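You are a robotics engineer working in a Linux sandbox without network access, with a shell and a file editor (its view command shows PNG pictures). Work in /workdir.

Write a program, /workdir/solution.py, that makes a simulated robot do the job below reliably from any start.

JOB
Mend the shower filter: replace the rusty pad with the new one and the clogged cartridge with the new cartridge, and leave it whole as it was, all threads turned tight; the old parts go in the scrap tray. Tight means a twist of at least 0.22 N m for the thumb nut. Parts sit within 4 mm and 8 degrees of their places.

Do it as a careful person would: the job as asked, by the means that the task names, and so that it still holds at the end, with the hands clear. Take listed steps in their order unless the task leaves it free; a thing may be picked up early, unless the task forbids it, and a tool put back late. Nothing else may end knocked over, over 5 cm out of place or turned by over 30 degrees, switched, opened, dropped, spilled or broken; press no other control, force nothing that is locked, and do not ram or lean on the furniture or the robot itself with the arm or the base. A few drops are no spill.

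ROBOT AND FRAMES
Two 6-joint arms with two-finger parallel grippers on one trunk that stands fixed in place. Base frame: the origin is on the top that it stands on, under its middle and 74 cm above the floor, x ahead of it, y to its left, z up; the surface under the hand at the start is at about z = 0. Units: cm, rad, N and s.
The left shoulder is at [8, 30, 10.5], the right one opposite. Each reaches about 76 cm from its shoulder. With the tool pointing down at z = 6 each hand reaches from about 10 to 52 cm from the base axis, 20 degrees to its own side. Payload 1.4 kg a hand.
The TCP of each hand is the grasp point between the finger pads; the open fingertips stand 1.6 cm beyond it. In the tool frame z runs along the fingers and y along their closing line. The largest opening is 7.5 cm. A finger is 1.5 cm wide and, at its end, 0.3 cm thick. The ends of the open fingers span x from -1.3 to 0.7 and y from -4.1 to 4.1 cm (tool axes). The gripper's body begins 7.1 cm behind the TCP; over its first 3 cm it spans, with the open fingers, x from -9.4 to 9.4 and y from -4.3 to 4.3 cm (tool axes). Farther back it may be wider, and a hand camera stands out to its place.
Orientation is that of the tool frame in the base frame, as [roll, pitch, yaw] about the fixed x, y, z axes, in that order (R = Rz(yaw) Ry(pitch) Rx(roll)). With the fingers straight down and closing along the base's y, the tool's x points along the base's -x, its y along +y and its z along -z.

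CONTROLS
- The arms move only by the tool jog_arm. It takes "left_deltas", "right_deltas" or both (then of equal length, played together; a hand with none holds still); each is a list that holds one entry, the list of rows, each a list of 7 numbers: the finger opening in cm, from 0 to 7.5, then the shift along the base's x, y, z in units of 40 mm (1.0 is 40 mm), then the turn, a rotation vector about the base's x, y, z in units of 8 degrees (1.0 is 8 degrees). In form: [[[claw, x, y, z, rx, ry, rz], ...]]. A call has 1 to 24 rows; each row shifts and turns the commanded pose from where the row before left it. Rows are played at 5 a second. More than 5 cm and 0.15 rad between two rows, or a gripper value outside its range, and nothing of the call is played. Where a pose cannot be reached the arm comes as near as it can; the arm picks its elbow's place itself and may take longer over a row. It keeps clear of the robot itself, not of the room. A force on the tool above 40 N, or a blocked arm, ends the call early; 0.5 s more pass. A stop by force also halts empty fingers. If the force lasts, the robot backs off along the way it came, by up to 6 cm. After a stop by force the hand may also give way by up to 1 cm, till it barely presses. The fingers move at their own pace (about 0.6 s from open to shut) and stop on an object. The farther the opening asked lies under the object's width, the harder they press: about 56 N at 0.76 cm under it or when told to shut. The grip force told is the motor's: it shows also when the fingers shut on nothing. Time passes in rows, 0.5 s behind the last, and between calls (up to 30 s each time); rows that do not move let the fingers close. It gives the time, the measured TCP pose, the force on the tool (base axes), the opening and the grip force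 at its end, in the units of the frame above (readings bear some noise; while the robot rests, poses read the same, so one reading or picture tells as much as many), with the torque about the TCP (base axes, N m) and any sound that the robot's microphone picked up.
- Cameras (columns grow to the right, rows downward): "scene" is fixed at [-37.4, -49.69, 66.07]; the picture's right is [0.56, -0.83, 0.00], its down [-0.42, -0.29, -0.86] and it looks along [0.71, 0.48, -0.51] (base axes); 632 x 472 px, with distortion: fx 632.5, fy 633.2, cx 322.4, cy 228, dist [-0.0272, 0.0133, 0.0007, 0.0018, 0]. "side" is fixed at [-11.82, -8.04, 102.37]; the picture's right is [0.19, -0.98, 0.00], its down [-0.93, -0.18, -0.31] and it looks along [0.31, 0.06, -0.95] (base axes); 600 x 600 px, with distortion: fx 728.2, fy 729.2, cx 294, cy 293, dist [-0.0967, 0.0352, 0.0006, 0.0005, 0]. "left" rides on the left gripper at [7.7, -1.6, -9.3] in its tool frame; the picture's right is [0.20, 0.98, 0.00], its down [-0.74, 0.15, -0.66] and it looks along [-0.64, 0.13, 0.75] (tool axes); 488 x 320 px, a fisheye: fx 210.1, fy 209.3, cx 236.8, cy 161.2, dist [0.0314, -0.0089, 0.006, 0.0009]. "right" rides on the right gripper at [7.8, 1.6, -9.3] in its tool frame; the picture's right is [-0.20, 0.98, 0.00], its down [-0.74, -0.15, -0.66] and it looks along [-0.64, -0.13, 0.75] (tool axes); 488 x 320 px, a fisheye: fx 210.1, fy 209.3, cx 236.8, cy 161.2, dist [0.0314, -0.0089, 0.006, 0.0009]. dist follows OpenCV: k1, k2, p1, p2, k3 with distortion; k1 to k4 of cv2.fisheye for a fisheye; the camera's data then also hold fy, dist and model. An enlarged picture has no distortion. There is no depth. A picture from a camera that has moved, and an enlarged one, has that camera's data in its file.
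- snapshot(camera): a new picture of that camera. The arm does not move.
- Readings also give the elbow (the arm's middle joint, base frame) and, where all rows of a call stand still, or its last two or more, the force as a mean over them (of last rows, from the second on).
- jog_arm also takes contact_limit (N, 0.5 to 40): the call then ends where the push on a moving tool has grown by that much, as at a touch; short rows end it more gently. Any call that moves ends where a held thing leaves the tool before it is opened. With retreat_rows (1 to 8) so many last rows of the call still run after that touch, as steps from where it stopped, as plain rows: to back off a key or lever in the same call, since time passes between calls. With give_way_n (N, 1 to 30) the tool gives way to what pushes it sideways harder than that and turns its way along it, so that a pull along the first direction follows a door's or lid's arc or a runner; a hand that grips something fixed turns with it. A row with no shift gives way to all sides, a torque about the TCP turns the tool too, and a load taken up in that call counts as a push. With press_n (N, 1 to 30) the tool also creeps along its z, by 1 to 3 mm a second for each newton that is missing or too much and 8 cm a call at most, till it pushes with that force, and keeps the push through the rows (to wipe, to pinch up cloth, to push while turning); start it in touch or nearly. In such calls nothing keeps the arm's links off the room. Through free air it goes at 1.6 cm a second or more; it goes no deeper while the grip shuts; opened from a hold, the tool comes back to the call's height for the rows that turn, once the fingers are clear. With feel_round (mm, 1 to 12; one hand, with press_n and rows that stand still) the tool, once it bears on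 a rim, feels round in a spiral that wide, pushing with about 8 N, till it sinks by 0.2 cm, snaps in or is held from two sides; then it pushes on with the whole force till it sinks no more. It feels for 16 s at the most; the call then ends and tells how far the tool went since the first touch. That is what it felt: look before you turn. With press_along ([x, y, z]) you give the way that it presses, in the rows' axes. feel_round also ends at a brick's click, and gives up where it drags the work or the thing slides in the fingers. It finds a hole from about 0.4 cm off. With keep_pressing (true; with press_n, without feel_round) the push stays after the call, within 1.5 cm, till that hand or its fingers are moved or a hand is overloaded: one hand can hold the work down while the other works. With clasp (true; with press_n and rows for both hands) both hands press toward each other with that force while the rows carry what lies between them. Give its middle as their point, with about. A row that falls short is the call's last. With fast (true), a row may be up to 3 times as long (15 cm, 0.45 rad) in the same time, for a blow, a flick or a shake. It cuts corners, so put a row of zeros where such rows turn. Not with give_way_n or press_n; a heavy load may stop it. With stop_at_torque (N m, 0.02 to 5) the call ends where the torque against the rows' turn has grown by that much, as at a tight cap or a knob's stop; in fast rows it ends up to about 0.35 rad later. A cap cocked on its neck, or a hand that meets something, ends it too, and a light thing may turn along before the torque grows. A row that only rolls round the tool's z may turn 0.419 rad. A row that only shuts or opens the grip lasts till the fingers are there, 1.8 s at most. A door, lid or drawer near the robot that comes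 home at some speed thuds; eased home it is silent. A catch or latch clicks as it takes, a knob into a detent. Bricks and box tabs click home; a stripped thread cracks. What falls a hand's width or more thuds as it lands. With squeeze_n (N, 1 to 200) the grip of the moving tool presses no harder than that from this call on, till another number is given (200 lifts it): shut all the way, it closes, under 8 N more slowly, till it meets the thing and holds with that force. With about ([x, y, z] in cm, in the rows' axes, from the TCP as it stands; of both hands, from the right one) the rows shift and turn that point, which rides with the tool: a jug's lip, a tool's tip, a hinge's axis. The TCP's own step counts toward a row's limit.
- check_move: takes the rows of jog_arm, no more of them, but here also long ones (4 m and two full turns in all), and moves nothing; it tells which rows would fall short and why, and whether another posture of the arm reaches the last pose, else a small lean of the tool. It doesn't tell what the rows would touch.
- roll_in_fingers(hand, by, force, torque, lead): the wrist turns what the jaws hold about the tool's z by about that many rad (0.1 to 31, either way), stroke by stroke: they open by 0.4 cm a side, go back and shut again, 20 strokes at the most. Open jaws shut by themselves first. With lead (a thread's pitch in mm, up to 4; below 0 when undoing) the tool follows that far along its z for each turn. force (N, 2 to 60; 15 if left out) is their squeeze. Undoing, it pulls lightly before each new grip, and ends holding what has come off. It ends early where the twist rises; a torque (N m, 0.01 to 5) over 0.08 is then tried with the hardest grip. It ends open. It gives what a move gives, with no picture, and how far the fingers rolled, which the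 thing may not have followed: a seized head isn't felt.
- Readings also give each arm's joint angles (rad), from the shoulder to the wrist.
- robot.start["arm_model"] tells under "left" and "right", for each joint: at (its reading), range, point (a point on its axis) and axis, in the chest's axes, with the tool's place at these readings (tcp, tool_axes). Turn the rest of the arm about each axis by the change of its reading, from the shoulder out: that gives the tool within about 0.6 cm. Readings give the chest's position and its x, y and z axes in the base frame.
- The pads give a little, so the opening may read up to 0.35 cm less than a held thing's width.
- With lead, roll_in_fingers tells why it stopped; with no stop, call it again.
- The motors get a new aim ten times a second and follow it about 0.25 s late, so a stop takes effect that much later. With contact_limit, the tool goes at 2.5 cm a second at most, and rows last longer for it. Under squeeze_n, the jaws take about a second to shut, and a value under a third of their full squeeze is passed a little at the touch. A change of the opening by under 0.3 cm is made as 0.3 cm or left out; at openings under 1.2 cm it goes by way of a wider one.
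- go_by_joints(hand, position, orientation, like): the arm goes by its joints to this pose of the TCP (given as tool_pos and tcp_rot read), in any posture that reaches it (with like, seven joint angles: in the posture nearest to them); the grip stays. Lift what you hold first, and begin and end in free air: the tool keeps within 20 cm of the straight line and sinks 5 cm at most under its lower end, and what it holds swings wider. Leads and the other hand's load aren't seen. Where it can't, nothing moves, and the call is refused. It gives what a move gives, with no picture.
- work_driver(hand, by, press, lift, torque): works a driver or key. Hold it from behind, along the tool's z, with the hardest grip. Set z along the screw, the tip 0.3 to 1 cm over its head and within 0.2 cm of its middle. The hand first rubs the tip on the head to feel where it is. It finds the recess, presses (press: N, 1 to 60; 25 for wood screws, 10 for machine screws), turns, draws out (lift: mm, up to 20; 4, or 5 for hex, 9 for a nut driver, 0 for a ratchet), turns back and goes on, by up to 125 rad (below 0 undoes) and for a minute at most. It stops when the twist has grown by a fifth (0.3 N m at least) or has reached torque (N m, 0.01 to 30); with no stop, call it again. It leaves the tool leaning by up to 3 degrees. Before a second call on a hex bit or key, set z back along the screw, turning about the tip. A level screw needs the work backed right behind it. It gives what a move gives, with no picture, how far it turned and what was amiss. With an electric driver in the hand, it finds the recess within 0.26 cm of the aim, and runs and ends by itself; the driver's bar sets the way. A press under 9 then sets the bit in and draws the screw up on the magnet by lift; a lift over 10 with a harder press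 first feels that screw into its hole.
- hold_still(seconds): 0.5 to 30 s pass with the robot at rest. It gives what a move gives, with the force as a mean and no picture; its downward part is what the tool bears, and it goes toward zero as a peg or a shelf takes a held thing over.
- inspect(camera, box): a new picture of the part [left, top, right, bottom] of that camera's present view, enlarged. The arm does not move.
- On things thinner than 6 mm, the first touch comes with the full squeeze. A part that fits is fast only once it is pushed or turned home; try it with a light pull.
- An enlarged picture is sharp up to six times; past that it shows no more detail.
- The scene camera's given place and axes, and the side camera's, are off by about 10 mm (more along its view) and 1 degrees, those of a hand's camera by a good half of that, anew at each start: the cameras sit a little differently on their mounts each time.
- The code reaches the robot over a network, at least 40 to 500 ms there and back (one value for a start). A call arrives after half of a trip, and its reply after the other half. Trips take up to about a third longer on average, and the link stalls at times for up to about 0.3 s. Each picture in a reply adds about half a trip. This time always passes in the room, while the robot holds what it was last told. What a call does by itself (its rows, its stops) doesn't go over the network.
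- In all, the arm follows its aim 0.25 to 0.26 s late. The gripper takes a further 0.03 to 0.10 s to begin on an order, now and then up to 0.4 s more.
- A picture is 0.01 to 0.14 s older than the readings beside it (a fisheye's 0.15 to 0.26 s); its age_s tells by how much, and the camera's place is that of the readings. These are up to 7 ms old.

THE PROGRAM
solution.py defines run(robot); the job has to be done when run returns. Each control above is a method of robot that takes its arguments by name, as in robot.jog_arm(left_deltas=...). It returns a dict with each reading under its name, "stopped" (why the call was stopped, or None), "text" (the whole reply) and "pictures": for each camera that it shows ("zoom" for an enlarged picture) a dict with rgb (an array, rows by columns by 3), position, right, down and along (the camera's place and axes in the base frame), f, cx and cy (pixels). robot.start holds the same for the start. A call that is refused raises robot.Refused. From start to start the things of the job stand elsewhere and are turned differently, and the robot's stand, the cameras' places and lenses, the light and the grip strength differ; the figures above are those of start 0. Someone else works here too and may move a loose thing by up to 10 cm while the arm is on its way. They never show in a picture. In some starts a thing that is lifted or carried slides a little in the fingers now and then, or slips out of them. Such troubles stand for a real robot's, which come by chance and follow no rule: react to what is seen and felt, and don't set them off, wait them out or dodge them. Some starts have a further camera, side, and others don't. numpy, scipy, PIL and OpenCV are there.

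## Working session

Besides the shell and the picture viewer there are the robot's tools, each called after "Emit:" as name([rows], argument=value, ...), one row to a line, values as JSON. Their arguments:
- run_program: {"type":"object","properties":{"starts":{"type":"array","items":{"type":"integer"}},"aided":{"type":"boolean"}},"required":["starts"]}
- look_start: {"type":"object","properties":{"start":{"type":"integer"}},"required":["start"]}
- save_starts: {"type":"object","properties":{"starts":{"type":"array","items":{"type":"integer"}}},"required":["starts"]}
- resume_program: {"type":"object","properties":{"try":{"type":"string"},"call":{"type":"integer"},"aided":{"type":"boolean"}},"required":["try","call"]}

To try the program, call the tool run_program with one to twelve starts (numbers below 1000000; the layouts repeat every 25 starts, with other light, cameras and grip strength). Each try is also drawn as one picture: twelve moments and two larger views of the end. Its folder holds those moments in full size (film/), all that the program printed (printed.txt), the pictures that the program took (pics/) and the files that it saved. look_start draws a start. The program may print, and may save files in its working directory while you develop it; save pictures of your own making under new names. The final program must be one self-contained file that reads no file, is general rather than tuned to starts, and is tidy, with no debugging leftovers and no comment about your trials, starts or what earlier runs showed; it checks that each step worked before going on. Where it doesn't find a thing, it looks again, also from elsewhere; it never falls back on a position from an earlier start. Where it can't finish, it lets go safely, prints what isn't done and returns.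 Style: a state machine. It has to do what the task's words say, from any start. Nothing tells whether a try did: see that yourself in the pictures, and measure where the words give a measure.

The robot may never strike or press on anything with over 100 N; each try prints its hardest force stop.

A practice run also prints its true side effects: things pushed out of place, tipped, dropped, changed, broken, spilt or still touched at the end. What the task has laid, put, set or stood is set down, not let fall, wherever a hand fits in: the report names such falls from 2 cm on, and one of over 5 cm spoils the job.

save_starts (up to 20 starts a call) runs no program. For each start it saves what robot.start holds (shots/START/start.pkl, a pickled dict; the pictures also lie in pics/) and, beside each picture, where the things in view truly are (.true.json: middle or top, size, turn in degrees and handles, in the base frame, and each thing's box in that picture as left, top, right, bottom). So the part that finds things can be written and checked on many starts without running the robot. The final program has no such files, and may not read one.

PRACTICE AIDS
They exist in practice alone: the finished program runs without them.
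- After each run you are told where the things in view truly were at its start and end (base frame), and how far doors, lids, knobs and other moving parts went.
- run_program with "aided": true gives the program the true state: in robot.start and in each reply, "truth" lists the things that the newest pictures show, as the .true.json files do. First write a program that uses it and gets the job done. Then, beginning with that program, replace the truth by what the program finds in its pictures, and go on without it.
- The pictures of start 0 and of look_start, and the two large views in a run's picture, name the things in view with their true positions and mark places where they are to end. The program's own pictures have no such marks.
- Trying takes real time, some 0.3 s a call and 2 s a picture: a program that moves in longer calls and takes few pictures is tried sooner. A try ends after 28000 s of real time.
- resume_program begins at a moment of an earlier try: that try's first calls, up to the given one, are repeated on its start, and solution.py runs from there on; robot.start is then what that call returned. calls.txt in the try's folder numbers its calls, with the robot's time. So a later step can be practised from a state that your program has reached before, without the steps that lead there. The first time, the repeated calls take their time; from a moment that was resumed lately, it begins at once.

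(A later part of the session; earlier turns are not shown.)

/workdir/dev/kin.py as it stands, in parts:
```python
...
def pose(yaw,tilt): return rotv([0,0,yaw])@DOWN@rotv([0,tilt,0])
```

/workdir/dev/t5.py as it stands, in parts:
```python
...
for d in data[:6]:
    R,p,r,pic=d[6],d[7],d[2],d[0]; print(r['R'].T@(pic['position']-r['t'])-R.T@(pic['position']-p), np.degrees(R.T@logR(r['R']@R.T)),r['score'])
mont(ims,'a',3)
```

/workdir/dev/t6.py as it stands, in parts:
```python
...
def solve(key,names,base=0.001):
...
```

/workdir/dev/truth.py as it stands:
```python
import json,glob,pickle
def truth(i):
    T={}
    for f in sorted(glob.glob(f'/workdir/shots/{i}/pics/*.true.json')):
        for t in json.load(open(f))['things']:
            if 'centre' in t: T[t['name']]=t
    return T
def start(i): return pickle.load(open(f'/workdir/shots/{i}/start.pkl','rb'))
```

```bash
cd /workdir/dev; mkdir -p src; cat > src/10_head.py <<'E'
"""Mends the shower filter: strips the rod, scraps the old pad and cartridge, rebuilds it with the new ones.

All lengths are in cm. The joint readings are corrected by a model that is fitted to the hand cameras' views of
the filter; every part is found again just before it is taken, and measured in the fingers before it is threaded.
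"""
from dataclasses import dataclass

import cv2
import numpy as np
from scipy.spatial.transform import Rotation

UP = np.array([0.0, 0.0, 1.0])
deg = np.radians


class Trouble(Exception):
    """A step did not work."""


class Slipped(Trouble):
    """The held part has left the fingers."""


def turn(vector):
    return Rotation.from_rotvec(vector).as_matrix()


def turn_of(matrix):
    return Rotation.from_matrix(matrix).as_rotvec()


def about_z(angle):
    return turn(np.multiply.outer(angle, UP))


def heading(vector):
    return np.arctan2(vector[..., 1], vector[..., 0])


def length(vector):
    return np.linalg.norm(vector, axis=-1)


def unit(vector):
    return vector / (length(vector)[..., None] + 1e-12)


def wrap(angle):
    return (angle + np.pi) % (2 * np.pi) - np.pi


def at_height(point, z):
    return np.array([point[0], point[1], z])


E
cat > src/30_cam.py <<'E'
# ---------------------------------------------------------------- pictures

# Weights of red, green and blue in which a thing stands out from its background.
CHANNELS = {"dark": [-1 / 3] * 3, "bright": [1 / 3] * 3, "red": [1, -0.5, -0.5], "green": [-0.7, 1, -0.3],
            "blue": [-0.7, -0.3, 1], "slate": [-0.7, -0.3, 0.3], "yellow": [0.5, 0.5, -1], "rust": [1, 0, -1]}


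class View:
    """A picture with its lens and its camera's place; the rows of axes are right, down and along."""

    def __init__(self, picture, eye=None, axes=None, gain=1.0):
        self.lens = picture
        self.rgb = picture["rgb"].astype(np.float32) * np.float32(gain)
        self.eye = np.array(picture["position"], float) if eye is None else eye
        self.axes = np.array([picture[k] for k in ("right", "down", "along")]) if axes is None else axes
        self.f = picture["f"]
        self.blocked = lambda points: np.zeros(points.shape[:-1], bool)
        self._channels = {}

    def project(self, points):
        lens, d = self.lens, (points - self.eye) @ self.axes.T
        if lens.get("model") == "fisheye":
            r = np.hypot(d[..., 0], d[..., 1]) + 1e-9
            a = np.arctan2(r, d[..., 2])
            scale = a * np.polyval([*lens["dist"][::-1], 1], np.minimum(a, 1.5) ** 2) / r
            x, y = d[..., 0] * scale, d[..., 1] * scale
        else:
            depth = np.maximum(d[..., 2], 0.01)
            x, y = d[..., 0] / depth, d[..., 1] / depth
            if "dist" in lens:
                k1, k2, p1, p2, k3 = lens["dist"]
                r2 = np.minimum(x * x + y * y, 1.0)
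                g = 1 + k1 * r2 + k2 * r2 ** 2 + k3 * r2 ** 3
                x, y = x * g + 2 * p1 * x * y + p2 * (r2 + 2 * x * x), y * g + p1 * (r2 + 2 * y * y) + 2 * p2 * x * y
        return np.stack([lens["cx"] + self.f * x, lens["cy"] + lens.get("fy", self.f) * y], -1)

    def shows(self, pixels, border=3):
        rows, columns = self.rgb.shape[:2]
        inside = ((pixels > border) & (pixels < [columns - 1 - border, rows - 1 - border])).all(-1)
        if self.lens.get("model") == "fisheye":
            inside &= length(pixels - [columns / 2, rows / 2]) < 0.46 * columns
        return inside

    def channel(self, name, blur=0.9):
        if (name, blur) not in self._channels:
            image = self.rgb if name == "any" else self.rgb @ np.array(CHANNELS[name], np.float32)
            self._channels[name, blur] = cv2.GaussianBlur(image, (0, 0), blur)
        return self._channels[name, blur]

    def sample(self, name, pixels, blur=0.9):
        flat = pixels.reshape(-1, 2).astype(np.float32)
        grid = np.resize(flat, (-(-len(flat) // 1024), 1024, 2))
        values = cv2.remap(self.channel(name, blur), grid, None, cv2.INTER_LINEAR, borderMode=cv2.BORDER_REPLICATE)
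        return values.reshape(-1, *values.shape[2:])[:len(flat)].reshape(pixels.shape[:-1] + values.shape[2:])

    def table_gain(self):
        """The gains that turn the table's colour into a middle grey."""
        pixels = self.project(np.mgrid[0:45, -45:45, 0:1].reshape(3, -1).T.astype(float))
        return 105.0 / np.median(self.sample("any", pixels[self.shows(pixels)]), axis=0)


@dataclass
class Edges:
    """Points on a model's edges with their directions; the model's side is the higher one in the channel."""
    points: np.ndarray
    along: np.ndarray
    outward: np.ndarray
    channel: str
    weight: float = 1.0

    def only(self, mask):
        return Edges(self.points[mask], self.along[mask], self.outward[mask], self.channel, self.weight)

    def clear_of(self, eye, cylinders):
        """Without the points that lie behind upright cylinders (radius, bottom, top) on the model's axis."""
        seen = np.ones(len(self.points), bool)
        for cylinder in cylinders:
            seen &= ~behind_cylinder(self.points, eye, *cylinder)
        return self.only(seen)

    def in_view(self, view, rot, pos):
        """The points' pixels, and there the edge's direction and its outward normal."""
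        world = self.points @ rot.T + pos
        pixels = view.project(world)
        along = unit(view.project(world + 0.01 * self.along @ rot.T) - pixels)
        normal = along[:, ::-1] * [1, -1]
        outward = view.project(world + 0.01 * self.outward @ rot.T) - pixels
        return pixels, along, normal * np.sign((outward * normal).sum(1))[:, None]


def joined(pieces, channel, weight=1.0):
    return Edges(*(np.vstack(column) for column in zip(*pieces)), channel, weight)


def line(start, end, outward, count, inset=0.1):
    start, end = np.array(start, float), np.array(end, float)
    points = start + np.linspace(inset, 1 - inset, count)[:, None] * (end - start)
    return points, np.tile(unit(end - start), (count, 1)), np.tile(np.array(outward, float), (count, 1))


def circle(radius, z, count, sense=1):
    a = (np.arange(count) + 0.5) * 2 * np.pi / count
    radial = np.c_[np.cos(a), np.sin(a), 0 * a]
    return radius * radial + z * UP, np.cross(UP, radial), sense * radial


def behind_cylinder(points, eye, radius, bottom, top):
    ray = eye - points
    rise = np.where(np.abs(ray[..., 2]) < 1e-9, 1e-9, ray[..., 2])
    a, b = (bottom - points[..., 2]) / rise, (top - points[..., 2]) / rise
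    first, last = np.maximum(np.minimum(a, b), 0), np.minimum(np.maximum(a, b), 1)
    nearest = -(points[..., :2] * ray[..., :2]).sum(-1) / ((ray[..., :2] ** 2).sum(-1) + 1e-9)
    nearest = np.clip(nearest, first, np.maximum(first, last))
    return (last > first) & (length(points[..., :2] + nearest[..., None] * ray[..., :2]) < radius)


def outline(profile, eye, count=48, sides=5):
    """The silhouette of a convex solid of revolution with the profile (radius, z), as pieces of edges."""
    profile = np.array(profile, float)
    radial, along, _ = circle(1.0, 0.0, count)
    corners = radial[:, None] * profile[None, :, :1] + UP * profile[None, :, 1:]
    sight = np.arctan2(eye[2] - corners[..., 2], ((eye - corners) * radial[:, None]).sum(-1))
    sight = wrap(sight - sight[:, :1]) + sight[:, :1]
    pieces, each = [], np.arange(count)
    for corner, sense in ((sight.argmax(1), -1), (sight.argmin(1), 1)):
        slope = sight[each, corner] + sense * np.pi / 2
        outward = radial * np.cos(slope)[:, None] + UP * np.sin(slope)[:, None]
        points = corners[each, corner]
        good = (np.cos(slope) > 0.02) & (np.abs(np.sin(slope)) > 0.12)
        good &= ((points - UP * profile[:, 1].mean()) * outward).sum(1) > 0
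        pieces.append((points[good], along[good], outward[good]))
    radius = profile[:, 0].max()
    wall = profile[profile[:, 0] == radius, 1]
    if sides and length(eye[:2]) > 1.2 * radius:
        for sense in (-1, 1):
            outward = about_z(heading(eye) + sense * np.arccos(radius / length(eye[:2])))[:, 0]
            foot = radius * outward
            pieces.append(line(foot + wall.min() * UP, foot + wall.max() * UP, outward, sides, 0.5 / sides))
    return pieces


def edge_candidates(view, edges, pixels, along, normal, reach):
    """Offsets along the normals and strengths of the four best steps in the picture near each pixel."""
    steps = np.arange(-reach - 1, reach + 1.01, 0.5)
    strip = (pixels[:, None, None] + steps[:, None, None] * normal[:, None, None]
             + 1.2 * np.arange(-2, 3)[:, None] * along[:, None, None])
    values = view.sample(edges.channel, strip).mean(2)
    drop = values[:, :-2] - values[:, 2:]
    if edges.channel == "any":
        drop = np.sqrt((drop ** 2).mean(-1))
    before, here, after = drop[:, :-2], drop[:, 1:-1], drop[:, 2:]
    peaks = np.where((here >= before) & (here > after), np.maximum(here, 0), 0)
    best = np.arange(len(pixels))[:, None], np.argsort(-peaks, 1)[:, :4]
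    between = (before - after)[best] / np.minimum((before - 2 * here + after)[best], -1e-6)
    return steps[2:-2][best[1]] + 0.25 * np.clip(between, -1, 1), peaks[best]


@dataclass
class Fit:
    """A model's pose, the information on its (turn, shift), and the shares of its edges that were found."""
    rot: np.ndarray
    pos: np.ndarray
    information: np.ndarray
    score: float = 0.0
    shares: tuple = ()
    count: int = 0


def fit_edges(view, model, rot, pos, spread, reaches=(10, 5, 3), about=None):
    """Pulls the model's edges onto the picture's; spread is the pose's uncertainty (turn, shift) about a pose."""
    prior_rot, prior_pos = about or (rot, pos)
    prior = np.diag(np.array(spread, float) ** -2) if np.ndim(spread) == 1 else np.linalg.inv(spread)
    for reach in reaches:
        groups = []
        for edges in model(rot.T @ (view.eye - pos)):
            world = edges.points @ rot.T + pos
            edges = edges.only(view.shows(view.project(world), 4) & ~view.blocked(world))
            if len(edges.points):
                pixels, along, normal = edges.in_view(view, rot, pos)
                groups.append((edges, pixels, normal, *edge_candidates(view, edges, pixels, along, normal, reach)))
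            else:
                groups.append(None)
        if not any(groups):
            return Fit(rot, pos, np.zeros((6, 6)))
        for width in (0.5 * reach, 0.35 * reach, 0.25 * reach, max(0.7, 0.18 * reach)):
            information, pull, found = np.zeros((6, 6)), np.zeros(6), []
            for edges, pixels, normal, offsets, strengths in filter(None, groups):
                arms = edges.points @ rot.T
                now = view.project(arms + pos)
                slopes = ((view.project(arms + pos + 1e-3 * np.eye(3)[:, None]) - now) * normal).sum(-1).T * 1e3
                slopes = np.c_[np.cross(arms, slopes), slopes]
                misses = offsets - ((now - pixels) * normal).sum(1)[:, None]
                belief = strengths ** 2 / (strengths ** 2 + 2.5 ** 2) * np.exp(-0.5 * (misses / width) ** 2)
                belief *= np.sqrt(strengths / (strengths.max(1, keepdims=True) + 1e-6))
                belief /= belief.sum(1, keepdims=True) + 0.15
                weight = edges.weight / (2 * max(width, 1.0)) ** 2
                information += weight * slopes.T @ (slopes * belief.sum(1)[:, None])
                pull += weight * slopes.T @ (belief * misses).sum(1)
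                found.append(belief.sum(1) > 0.5)
            away = np.r_[turn_of(rot @ prior_rot.T), pos - prior_pos]
            step = np.linalg.solve(information + prior, pull - prior @ away)
            rot, pos = turn(step[:3]) @ rot, pos + step[3:]
    shares, hits = iter([hit.mean() for hit in found]), np.concatenate(found)
    return Fit(rot, pos, information, hits.mean(), tuple(next(shares) if g else np.nan for g in groups), len(hits))


def contrast(view, model, rots, places, eye, grain):
    """How well the model, as seen from eye in its own frame, stands out at each of many poses (0 to 1)."""
    blur = round(float(np.clip(0.6 * grain * view.f / np.median(length(places - view.eye)), 0.7, 12)), 1)
    total, weights = np.zeros(len(places)), 0.0
    for edges in model(eye):
        if not len(edges.points):
            continue
        inner, outer = (np.einsum("nij,kj->nki", rots, edges.points + s * grain * edges.outward) + places[:, None]
                        for s in (-1, 1))
        pixels = view.project(inner), view.project(outer)
        step = view.sample(edges.channel, pixels[0], blur) - view.sample(edges.channel, pixels[1], blur)
        if edges.channel == "any":
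            step = np.abs(step).mean(-1)
        seen = view.shows(pixels[0]) & view.shows(pixels[1])
        total += edges.weight * (seen * step / (np.abs(step) + 10)).sum(1)
        weights += edges.weight * len(edges.points)
    return total / weights


def slide(view, model, rot, pos, span, deep=0.0):
    """The position within span across the line of sight, and deep along it, where the model stands out best."""
    sight = unit(pos - view.eye)
    across = unit(np.cross(sight, view.axes[1]))
    frame = np.array([across, np.cross(sight, across), sight])
    while True:
        grain = span / 8
        offsets = np.stack(np.meshgrid(*[np.linspace(-span, span, 17)] * 2, np.unique([-deep, 0, deep])), -1)
        places = pos + offsets.reshape(-1, 3) @ frame
        rots = np.broadcast_to(rot, (len(places), 3, 3))
        pos = places[contrast(view, model, rots, places, rot.T @ (view.eye - pos), grain).argmax()]
        if grain < 0.12:
            return pos
        span, deep = 2.5 * grain, deep / 2


def scan(view, model, centre, span, grain, yaws=None, count=4, apart=3.0):
    """The best places (score, position, yaw) of a model on the table; a round one is given no yaws."""
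    axes = [np.arange(c - s, c + s + 1e-6, grain) for c, s in zip(centre[:2], np.broadcast_to(span, 2))]
    places = np.stack(np.meshgrid(*axes, [centre[2]]), -1).reshape(-1, 3)
    places = places[view.shows(view.project(places), -20)]
    if not len(places):
        return []
    sight = view.eye - places
    if yaws is None:
        angles = heading(sight)
        eye = np.array([np.median(length(sight[:, :2])), 0, np.median(sight[:, 2])])
        scores = np.concatenate([contrast(view, model, about_z(angles[i:i + 4000]), places[i:i + 4000], eye, grain)
                                 for i in range(0, len(places), 4000)])
    else:
        table = [contrast(view, model, np.broadcast_to(about_z(yaw), (len(places), 3, 3)), places,
                          about_z(-yaw) @ np.median(sight, axis=0), grain) for yaw in yaws]
        scores, angles = np.max(table, 0), np.array(yaws)[np.argmax(table, 0)]
    best = []
    for _ in range(count):
        i = scores.argmax()
        if scores[i] > 0:
            best.append((scores[i], places[i], angles[i]))
        scores = np.where(length(places - places[i]) < apart, -1, scores)
    return best


E
cat > src/40_models.py <<'E'
# ---------------------------------------------------------------- what the things look like

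def puck(radius, bottom, top, chamfer=0.07):
    return [(radius - chamfer, bottom), (radius, bottom + chamfer), (radius, top - chamfer), (radius - chamfer, top)]


def plate_edges(eye, cylinders, count=20):
    pieces, bevel = [], 0.12
    for outward, half, side in (((1, 0, 0), 4.5, 5.0), ((-1, 0, 0), 4.5, 5.0),
                                ((0, 1, 0), 5.0, 4.5), ((0, -1, 0), 5.0, 4.5)):
        outward = np.array(outward, float)
        corner = outward * (half - bevel) + UP * (bevel if eye @ outward > half else 0.6 - bevel)
        along = np.cross(UP, outward)
        normal = unit(np.cross(along, eye - corner))
        middle = corner + bevel * normal
        pieces.append(line(middle - side * along, middle + side * along, normal, count, 0.05))
    edges = joined(pieces, "slate").clear_of(eye, [(3.75, 0.6, 4.1), *cylinders])
    under_ports = np.abs(edges.points[:, 0] + (eye[0] - edges.points[:, 0]) * 2.0 / eye[2]) < 1.6
    return edges.only(~under_ports)


def crown_model(eye):
    """The round upper end of the whole filter: nut, ring and disc."""
    nut, ring = (1.85, 15.55, 17.0), (1.35, 14.2, 15.1)
    return [joined(outline(puck(1.77, 15.6, 16.9, 0.1), eye, 20, 2), "dark"),
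            joined(outline(puck(1.3, 14.2, 15.1), eye, 20, 2), "red").clear_of(eye, [nut]),
            joined(outline(puck(2.25, 12.0, 13.2), eye, 20, 2), "green").clear_of(eye, [nut, ring])]


def whole_filter_model(eye):
    nut = (1.85, 15.55, 17.0)
    return [plate_edges(eye, [(3.0, 4.0, 14.2), nut]),
            joined(outline(puck(1.77, 15.6, 16.9, 0.1), eye, 48, 4), "dark", 0.5).clear_of(eye, []),
            joined(outline(puck(1.3, 14.2, 15.1), eye, 48, 4), "red").clear_of(eye, [nut])]


def tray_model(eye):
    pieces = []
    for quarter in range(4):
        outward, along = about_z(quarter * np.pi / 2).T[:2]
        facing = eye @ outward > 7.5
        middle = outward * (7.3 if facing else 7.5) + UP * (0.2 if facing else 2.9)
        pieces.append(line(middle - 7 * along, middle + 7 * along, unit(np.cross(along, eye - middle)), 8))
    return [joined(pieces, "yellow")]


def leaflet_model(eye):
    """The leaflet's printed face; its own x points away from the reader."""
    a, b, c, d = (-9.65, 21, 0.1), (-9.65, -21, 0.1), (5.5, -21, 26.5), (5.5, 21, 26.5)
    return [joined([line(a, b, (-0.5, 0, -0.87), 14, 0.03), line(b, c, (0, -1, 0), 10, 0.04),
                    line(c, d, (0.5, 0, 0.87), 14, 0.03), line(d, a, (0, 1, 0), 10, 0.04)], "bright")]


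def finger_model(width):
    pieces = []
    for s in (-1, 1):
        def at(x, y, z):
            return x, s * (width / 2 + y), z
        front, back, outer = at(0.514, 0.06, 1.63), at(-0.77, 0.06, 1.6), at(0.514, 0.33, 1.57)
        bend = at(0.514, 0.816, -1.125)
        pieces += [line(front, back, (0, -s, 0.3), 5), line(back, at(-3.39, 0.133, -1.5), (0, -s, 0), 14),
                   line(outer, bend, (0, s, 0), 12), line(bend, at(0.514, 2.22, -4.5), (0, s, 0), 12),
                   line(at(0.514, 0.09, 1.57), at(0.514, 0.3, 1.57), (0.3, 0, 1), 4)]
    edges = joined(pieces, "dark")
    return lambda eye: [edges]


def pad_model(eye):
    return [joined([circle(2.1, 1.97, 24)], "bright"), joined([circle(0.52, 1.97, 8, -1)], "bright")]


def cartridge_model(eye):
    return [joined(outline(puck(2.2, 5.5, 6.0), eye, 24, 1), "blue"), joined([circle(0.52, 5.97, 8, -1)], "blue")]


E
cat > t8.py <<'E'
exec(''.join(open('src/'+f).read() for f in ('10_head.py','30_cam.py','40_models.py')))
from truth import *; import time,sys
np.set_printoptions(precision=1,suppress=True,linewidth=200)
C=np.array([25,0,0.])
for st in range(int(sys.argv[1]),int(sys.argv[2])):
    s=start(st); T=truth(st)
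    for cam in ('scene','side'):
        v=View(s['pictures'][cam]); v=View(s['pictures'][cam],gain=v.table_gain()); o='%2d %5s'%(st,cam); t0=time.time()
        for n,m,c,sp,g,yaws in (('filter bell',crown_model,C,(20,30),.35,None),('scrap tray',tray_model,C,(25,55),1.2,deg(np.arange(0,90,10))),('leaflet',leaflet_model,np.array([52,0,0.]),(22,36),1.5,deg(np.arange(-42,43,6))),('new pad',pad_model,C,(32,58),.35,None),('new cartridge',cartridge_model,C,(32,58),.35,None)):
            b=scan(v,m,c,sp,g,yaws,apart=3 if yaws is None else 8); e=[np.linalg.norm(x[1][:2]-T[n]['centre'][:2]) for x in b]
            o+=' | %s %.2f %4.1f %.2f'%(n[-4:],b[0][0],e[0],b[1][0])+('*' if e[0]>4.5 else ' ')
        print(o,'%.1f'%(time.time()-t0))
E
python t8.py 0 20 > /tmp/a.txt & python t8.py 20 30 > /tmp/b.txt; wait; cat /tmp/a.txt /tmp/b.txt
```

```text
 0 scene | bell 0.72  2.5 0.44  | tray 0.89  2.8 0.44  | flet 0.59  7.9 0.55* |  pad 0.89  2.1 0.49  | idge 0.47  1.8 0.45  1.7
 0  side | bell 0.64  0.6 0.33  | tray 0.89  0.4 0.34  | flet 0.53  0.4 0.32  |  pad 0.90  0.8 0.47  | idge 0.86  0.5 0.38  1.6
 1 scene | bell 0.67  3.2 0.37  | tray 0.88  3.0 0.32  | flet 0.71  3.5 0.53  |  pad 0.85  3.5 0.50  | idge 0.83  3.7 0.26  1.8
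 1  side | bell 0.55  0.9 0.46  | tray 0.87  0.4 0.26  | flet 0.76  0.3 0.46  |  pad 0.88  1.0 0.50  | idge 0.61  1.1 0.39  1.5
 2 scene | bell 0.67  0.1 0.34  | tray 0.64  3.1 0.34  | flet 0.71  0.4 0.52  |  pad 0.86  0.1 0.53  | idge 0.85  0.2 0.32  1.7
 2  side | bell 0.64  0.9 0.41  | tray 0.75  2.9 0.30  | flet 0.65  1.9 0.44  |  pad 0.89  1.0 0.50  | idge 0.86  0.7 0.25  1.7
 3 scene | bell 0.69  2.6 0.41  | tray 0.88  2.1 0.39  | flet 0.50  4.2 0.43  |  pad 0.88  3.3 0.53  | idge 0.79  3.4 0.35  1.9
 3  side | bell 0.66  1.8 0.40  | tray 0.57  6.6 0.33* | flet 0.68  2.6 0.45  |  pad 0.88  1.5 0.44  | idge 0.79  1.8 0.34  1.9
 4 scene | bell 0.71  0.7 0.31  | tray 0.88  1.4 0.43  | flet 0.58  3.4 0.49  |  pad 0.89  0.6 0.47  | idge 0.32 48.2 0.30* 1.4
 4  side | bell 0.50  1.7 0.46  | tray 0.82  0.7 0.35  | flet 0.74  1.7 0.44  |  pad 0.90  1.8 0.45  | idge 0.84  2.1 0.50  1.5
 5 scene | bell 0.68  1.7 0.35  | tray 0.77  3.1 0.29  | flet 0.55  3.3 0.50  |  pad 0.84  1.9 0.46  | idge 0.78  2.2 0.33  1.9
 5  side | bell 0.59  0.1 0.39  | tray 0.86  0.8 0.32  | flet 0.61  1.3 0.46  |  pad 0.87  0.2 0.53  | idge 0.83  0.1 0.33  1.5
 6 scene | bell 0.69  0.9 0.38  | tray 0.68  3.1 0.31  | flet 0.62  1.5 0.49  |  pad 0.86  1.2 0.50  | idge 0.82  1.2 0.29  1.5
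 6  side | bell 0.48  0.2 0.43  | tray 0.86  0.7 0.31  | flet 0.55  0.6 0.39  |  pad 0.89  0.3 0.49  | idge 0.75  0.7 0.29  1.5
 7 scene | bell 0.70  2.4 0.37  | tray 0.90  1.2 0.36  | flet 0.58  1.8 0.45  |  pad 0.86  2.9 0.48  | idge 0.85  2.0 0.32  1.5
 7  side | bell 0.63  0.8 0.36  | tray 0.89  1.4 0.36  | flet 0.49  8.8 0.48* |  pad 0.46 23.2 0.44* | idge 0.87  1.0 0.40  1.5
 8 scene | bell 0.67  1.1 0.29  | tray 0.89  1.1 0.39  | flet 0.66  1.4 0.41  |  pad 0.88  1.4 0.46  | idge 0.85  1.3 0.28  1.6
 8  side | bell 0.51 19.9 0.40* | tray 0.87  1.7 0.38  | flet 0.46  2.2 0.41  |  pad 0.91  1.4 0.54  | idge 0.87  1.6 0.58  1.4
 9 scene | bell 0.66  2.1 0.38  | tray 0.90  3.3 0.33  | flet 0.65  1.9 0.40  |  pad 0.80  2.0 0.53  | idge 0.81  2.1 0.33  1.7
 9  side | bell 0.64  1.2 0.41  | tray 0.87  2.2 0.37  | flet 0.76  1.1 0.65  |  pad 0.86  1.3 0.61  | idge 0.85  1.2 0.37  1.7
10 scene | bell 0.69  4.7 0.42* | tray 0.88  2.8 0.32  | flet 0.61  4.0 0.55  |  pad 0.83  6.3 0.47* | idge 0.79  5.4 0.41* 1.9
10  side | bell 0.49 21.2 0.45* | tray 0.82  1.1 0.37  | flet 0.55  0.5 0.47  |  pad 0.90  0.3 0.49  | idge 0.82  0.4 0.30  1.6
11 scene | bell 0.66  1.2 0.35  | tray 0.90  1.9 0.35  | flet 0.74  1.8 0.64  |  pad 0.85  1.9 0.44  | idge 0.85  1.9 0.31  1.4
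11  side | bell 0.56  1.0 0.42  | tray 0.88  0.8 0.31  | flet 0.71  1.7 0.57  |  pad 0.88  1.6 0.61  | idge 0.85  1.2 0.37  1.5
12 scene | bell 0.66  0.8 0.34  | tray 0.89  0.8 0.35  | flet 0.44 36.5 0.37* |  pad 0.87  0.8 0.62  | idge 0.79  0.8 0.29  1.7
12  side | bell 0.60  1.5 0.40  | tray 0.48  2.8 0.37  | flet 0.51  2.5 0.49  |  pad 0.90  1.4 0.49  | idge 0.85  1.1 0.33  1.5
13 scene | bell 0.68  1.6 0.38  | tray 0.89  2.1 0.44  | flet 0.57  3.1 0.55  |  pad 0.89  1.2 0.50  | idge 0.87  1.8 0.34  1.4
13  side | bell 0.63  1.3 0.43  | tray 0.56  3.1 0.48  | flet 0.77  2.3 0.66  |  pad 0.90  1.4 0.54  | idge 0.87  1.6 0.39  1.5
14 scene | bell 0.70  0.4 0.38  | tray 0.80  2.2 0.31  | flet 0.51  8.5 0.40* |  pad 0.83  0.5 0.51  | idge 0.79  0.4 0.33  1.6
14  side | bell 0.49  1.2 0.48  | tray 0.83  1.4 0.31  | flet 0.38 22.2 0.35* |  pad 0.87  1.5 0.43  | idge 0.85  1.1 0.36  1.4
15 scene | bell 0.69  1.3 0.30  | tray 0.50  6.9 0.35* | flet 0.58  0.7 0.57  |  pad 0.84  1.3 0.49  | idge 0.74  1.2 0.39  1.5
15  side | bell 0.63  0.7 0.44  | tray 0.88  1.3 0.33  | flet 0.52  9.3 0.46* |  pad 0.88  0.9 0.49  | idge 0.39 45.7 0.34* 1.5
16 scene | bell 0.69  2.4 0.33  | tray 0.88  2.8 0.34  | flet 0.64  8.8 0.51* |  pad 0.89  2.2 0.45  | idge 0.82  2.3 0.31  1.6
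16  side | bell 0.60  0.3 0.40  | tray 0.87  0.1 0.33  | flet 0.69  0.7 0.48  |  pad 0.89  0.5 0.52  | idge 0.83  0.7 0.30  1.6
17 scene | bell 0.69  2.2 0.31  | tray 0.91  3.8 0.35  | flet 0.58  7.3 0.53* |  pad 0.87  2.7 0.47  | idge 0.86  2.3 0.33  1.8
17  side | bell 0.59 17.5 0.52* | tray 0.63  3.3 0.27  | flet 0.68  0.4 0.56  |  pad 0.90  0.4 0.59  | idge 0.84  0.4 0.29  1.4
18 scene | bell 0.67  2.1 0.48  | tray 0.48  2.0 0.46  | flet 0.70  3.2 0.60  |  pad 0.84  2.9 0.48  | idge 0.78  2.8 0.55  1.5
18  side | bell 0.58 36.0 0.51* | tray 0.86  0.9 0.30  | flet 0.74  0.2 0.53  |  pad 0.88  0.5 0.47  | idge 0.82  0.2 0.30  1.5
19 scene | bell 0.68  2.9 0.36  | tray 0.89  2.8 0.39  | flet 0.66  9.4 0.50* |  pad 0.64  3.4 0.49  | idge 0.86  3.6 0.31  1.7
19  side | bell 0.62  0.9 0.41  | tray 0.89  0.6 0.29  | flet 0.68  1.5 0.50  |  pad 0.89  1.1 0.47  | idge 0.84  1.3 0.38  1.6
20 scene | bell 0.70  5.8 0.42* | tray 0.57  5.5 0.34* | flet 0.55  5.9 0.53* |  pad 0.84  6.7 0.45* | idge 0.81  6.6 0.37* 1.9
20  side | bell 0.65  0.9 0.45  | tray 0.88  0.8 0.32  | flet 0.50  9.2 0.47* |  pad 0.87  1.0 0.52  | idge 0.87  0.6 0.41  1.6
21 scene | bell 0.68  2.4 0.31  | tray 0.70  3.5 0.36  | flet 0.59  3.0 0.57  |  pad 0.84  3.0 0.47  | idge 0.80  2.8 0.30  1.9
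21  side | bell 0.60  1.7 0.44  | tray 0.85  1.8 0.36  | flet 0.58  1.9 0.45  |  pad 0.87  1.5 0.46  | idge 0.86  1.9 0.41  1.7
22 scene | bell 0.67  2.1 0.36  | tray 0.49  1.0 0.37  | flet 0.44  2.6 0.41  |  pad 0.50 27.5 0.44* | idge 0.75  2.6 0.33  1.8
22  side | bell 0.61  0.7 0.34  | tray 0.89  1.0 0.31  | flet 0.70  1.7 0.42  |  pad 0.49 78.5 0.47* | idge 0.85  0.6 0.39  1.7
23 scene | bell 0.64  2.3 0.30  | tray 0.89  2.2 0.34  | flet 0.51  4.0 0.35  |  pad 0.81  3.7 0.57  | idge 0.79  3.5 0.33  1.8
23  side | bell 0.58  0.6 0.45  | tray 0.46  0.5 0.42  | flet 0.52 22.8 0.50* |  pad 0.87  0.1 0.52  | idge 0.84  0.2 0.28  1.7
24 scene | bell 0.69  2.0 0.36  | tray 0.77  2.6 0.46  | flet 0.57  1.5 0.49  |  pad 0.89  1.7 0.49  | idge 0.49  1.5 0.41  1.9
24  side | bell 0.64  1.6 0.35  | tray 0.88  1.5 0.37  | flet 0.36  0.6 0.32  |  pad 0.88  1.4 0.45  | idge 0.83  1.8 0.29  1.7
25 scene | bell 0.70  2.8 0.43  | tray 0.89  2.6 0.49  | flet 0.62  3.9 0.57  |  pad 0.90  2.3 0.59  | idge 0.42  2.5 0.40  1.7
25  side | bell 0.63  1.2 0.40  | tray 0.88  2.1 0.32  | flet 0.46  4.0 0.35  |  pad 0.90  1.4 0.43  | idge 0.86  1.3 0.40  1.6
26 scene | bell 0.65  3.2 0.37  | tray 0.89  3.3 0.37  | flet 0.70  4.0 0.49  |  pad 0.82  3.8 0.43  | idge 0.80  3.5 0.32  1.7
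26  side | bell 0.58  0.7 0.46  | tray 0.88  1.3 0.30  | flet 0.61  0.3 0.42  |  pad 0.87  1.1 0.52  | idge 0.84  0.5 0.41  1.8
27 scene | bell 0.67  6.6 0.35* | tray 0.78  9.3 0.35* | flet 0.70  7.7 0.57* |  pad 0.83  6.9 0.46* | idge 0.83  6.0 0.33* 1.9
27  side | bell 0.60  1.1 0.50  | tray 0.57  1.7 0.41  | flet 0.64  1.7 0.45  |  pad 0.89  1.2 0.48  | idge 0.86  1.1 0.25  1.7
28 scene | bell 0.69  2.1 0.38  | tray 0.58  1.7 0.30  | flet 0.54  1.5 0.47  |  pad 0.62  1.9 0.46  | idge 0.78  2.4 0.34  1.8
28  side | bell 0.64  0.5 0.40  | tray 0.67  2.1 0.31  | flet 0.44  3.7 0.43  |  pad 0.90  0.5 0.44  | idge 0.83  0.6 0.37  1.8
29 scene | bell 0.65  2.4 0.30  | tray 0.87  3.1 0.43  | flet 0.60  1.9 0.49  |  pad 0.87  2.3 0.48  | idge 0.77  2.1 0.33  1.8
29  side | bell 0.61  1.5 0.41  | tray 0.89  1.3 0.34  | flet 0.73  2.6 0.54  |  pad 0.90  2.0 0.46  | idge 0.84  2.2 0.34  1.8
```

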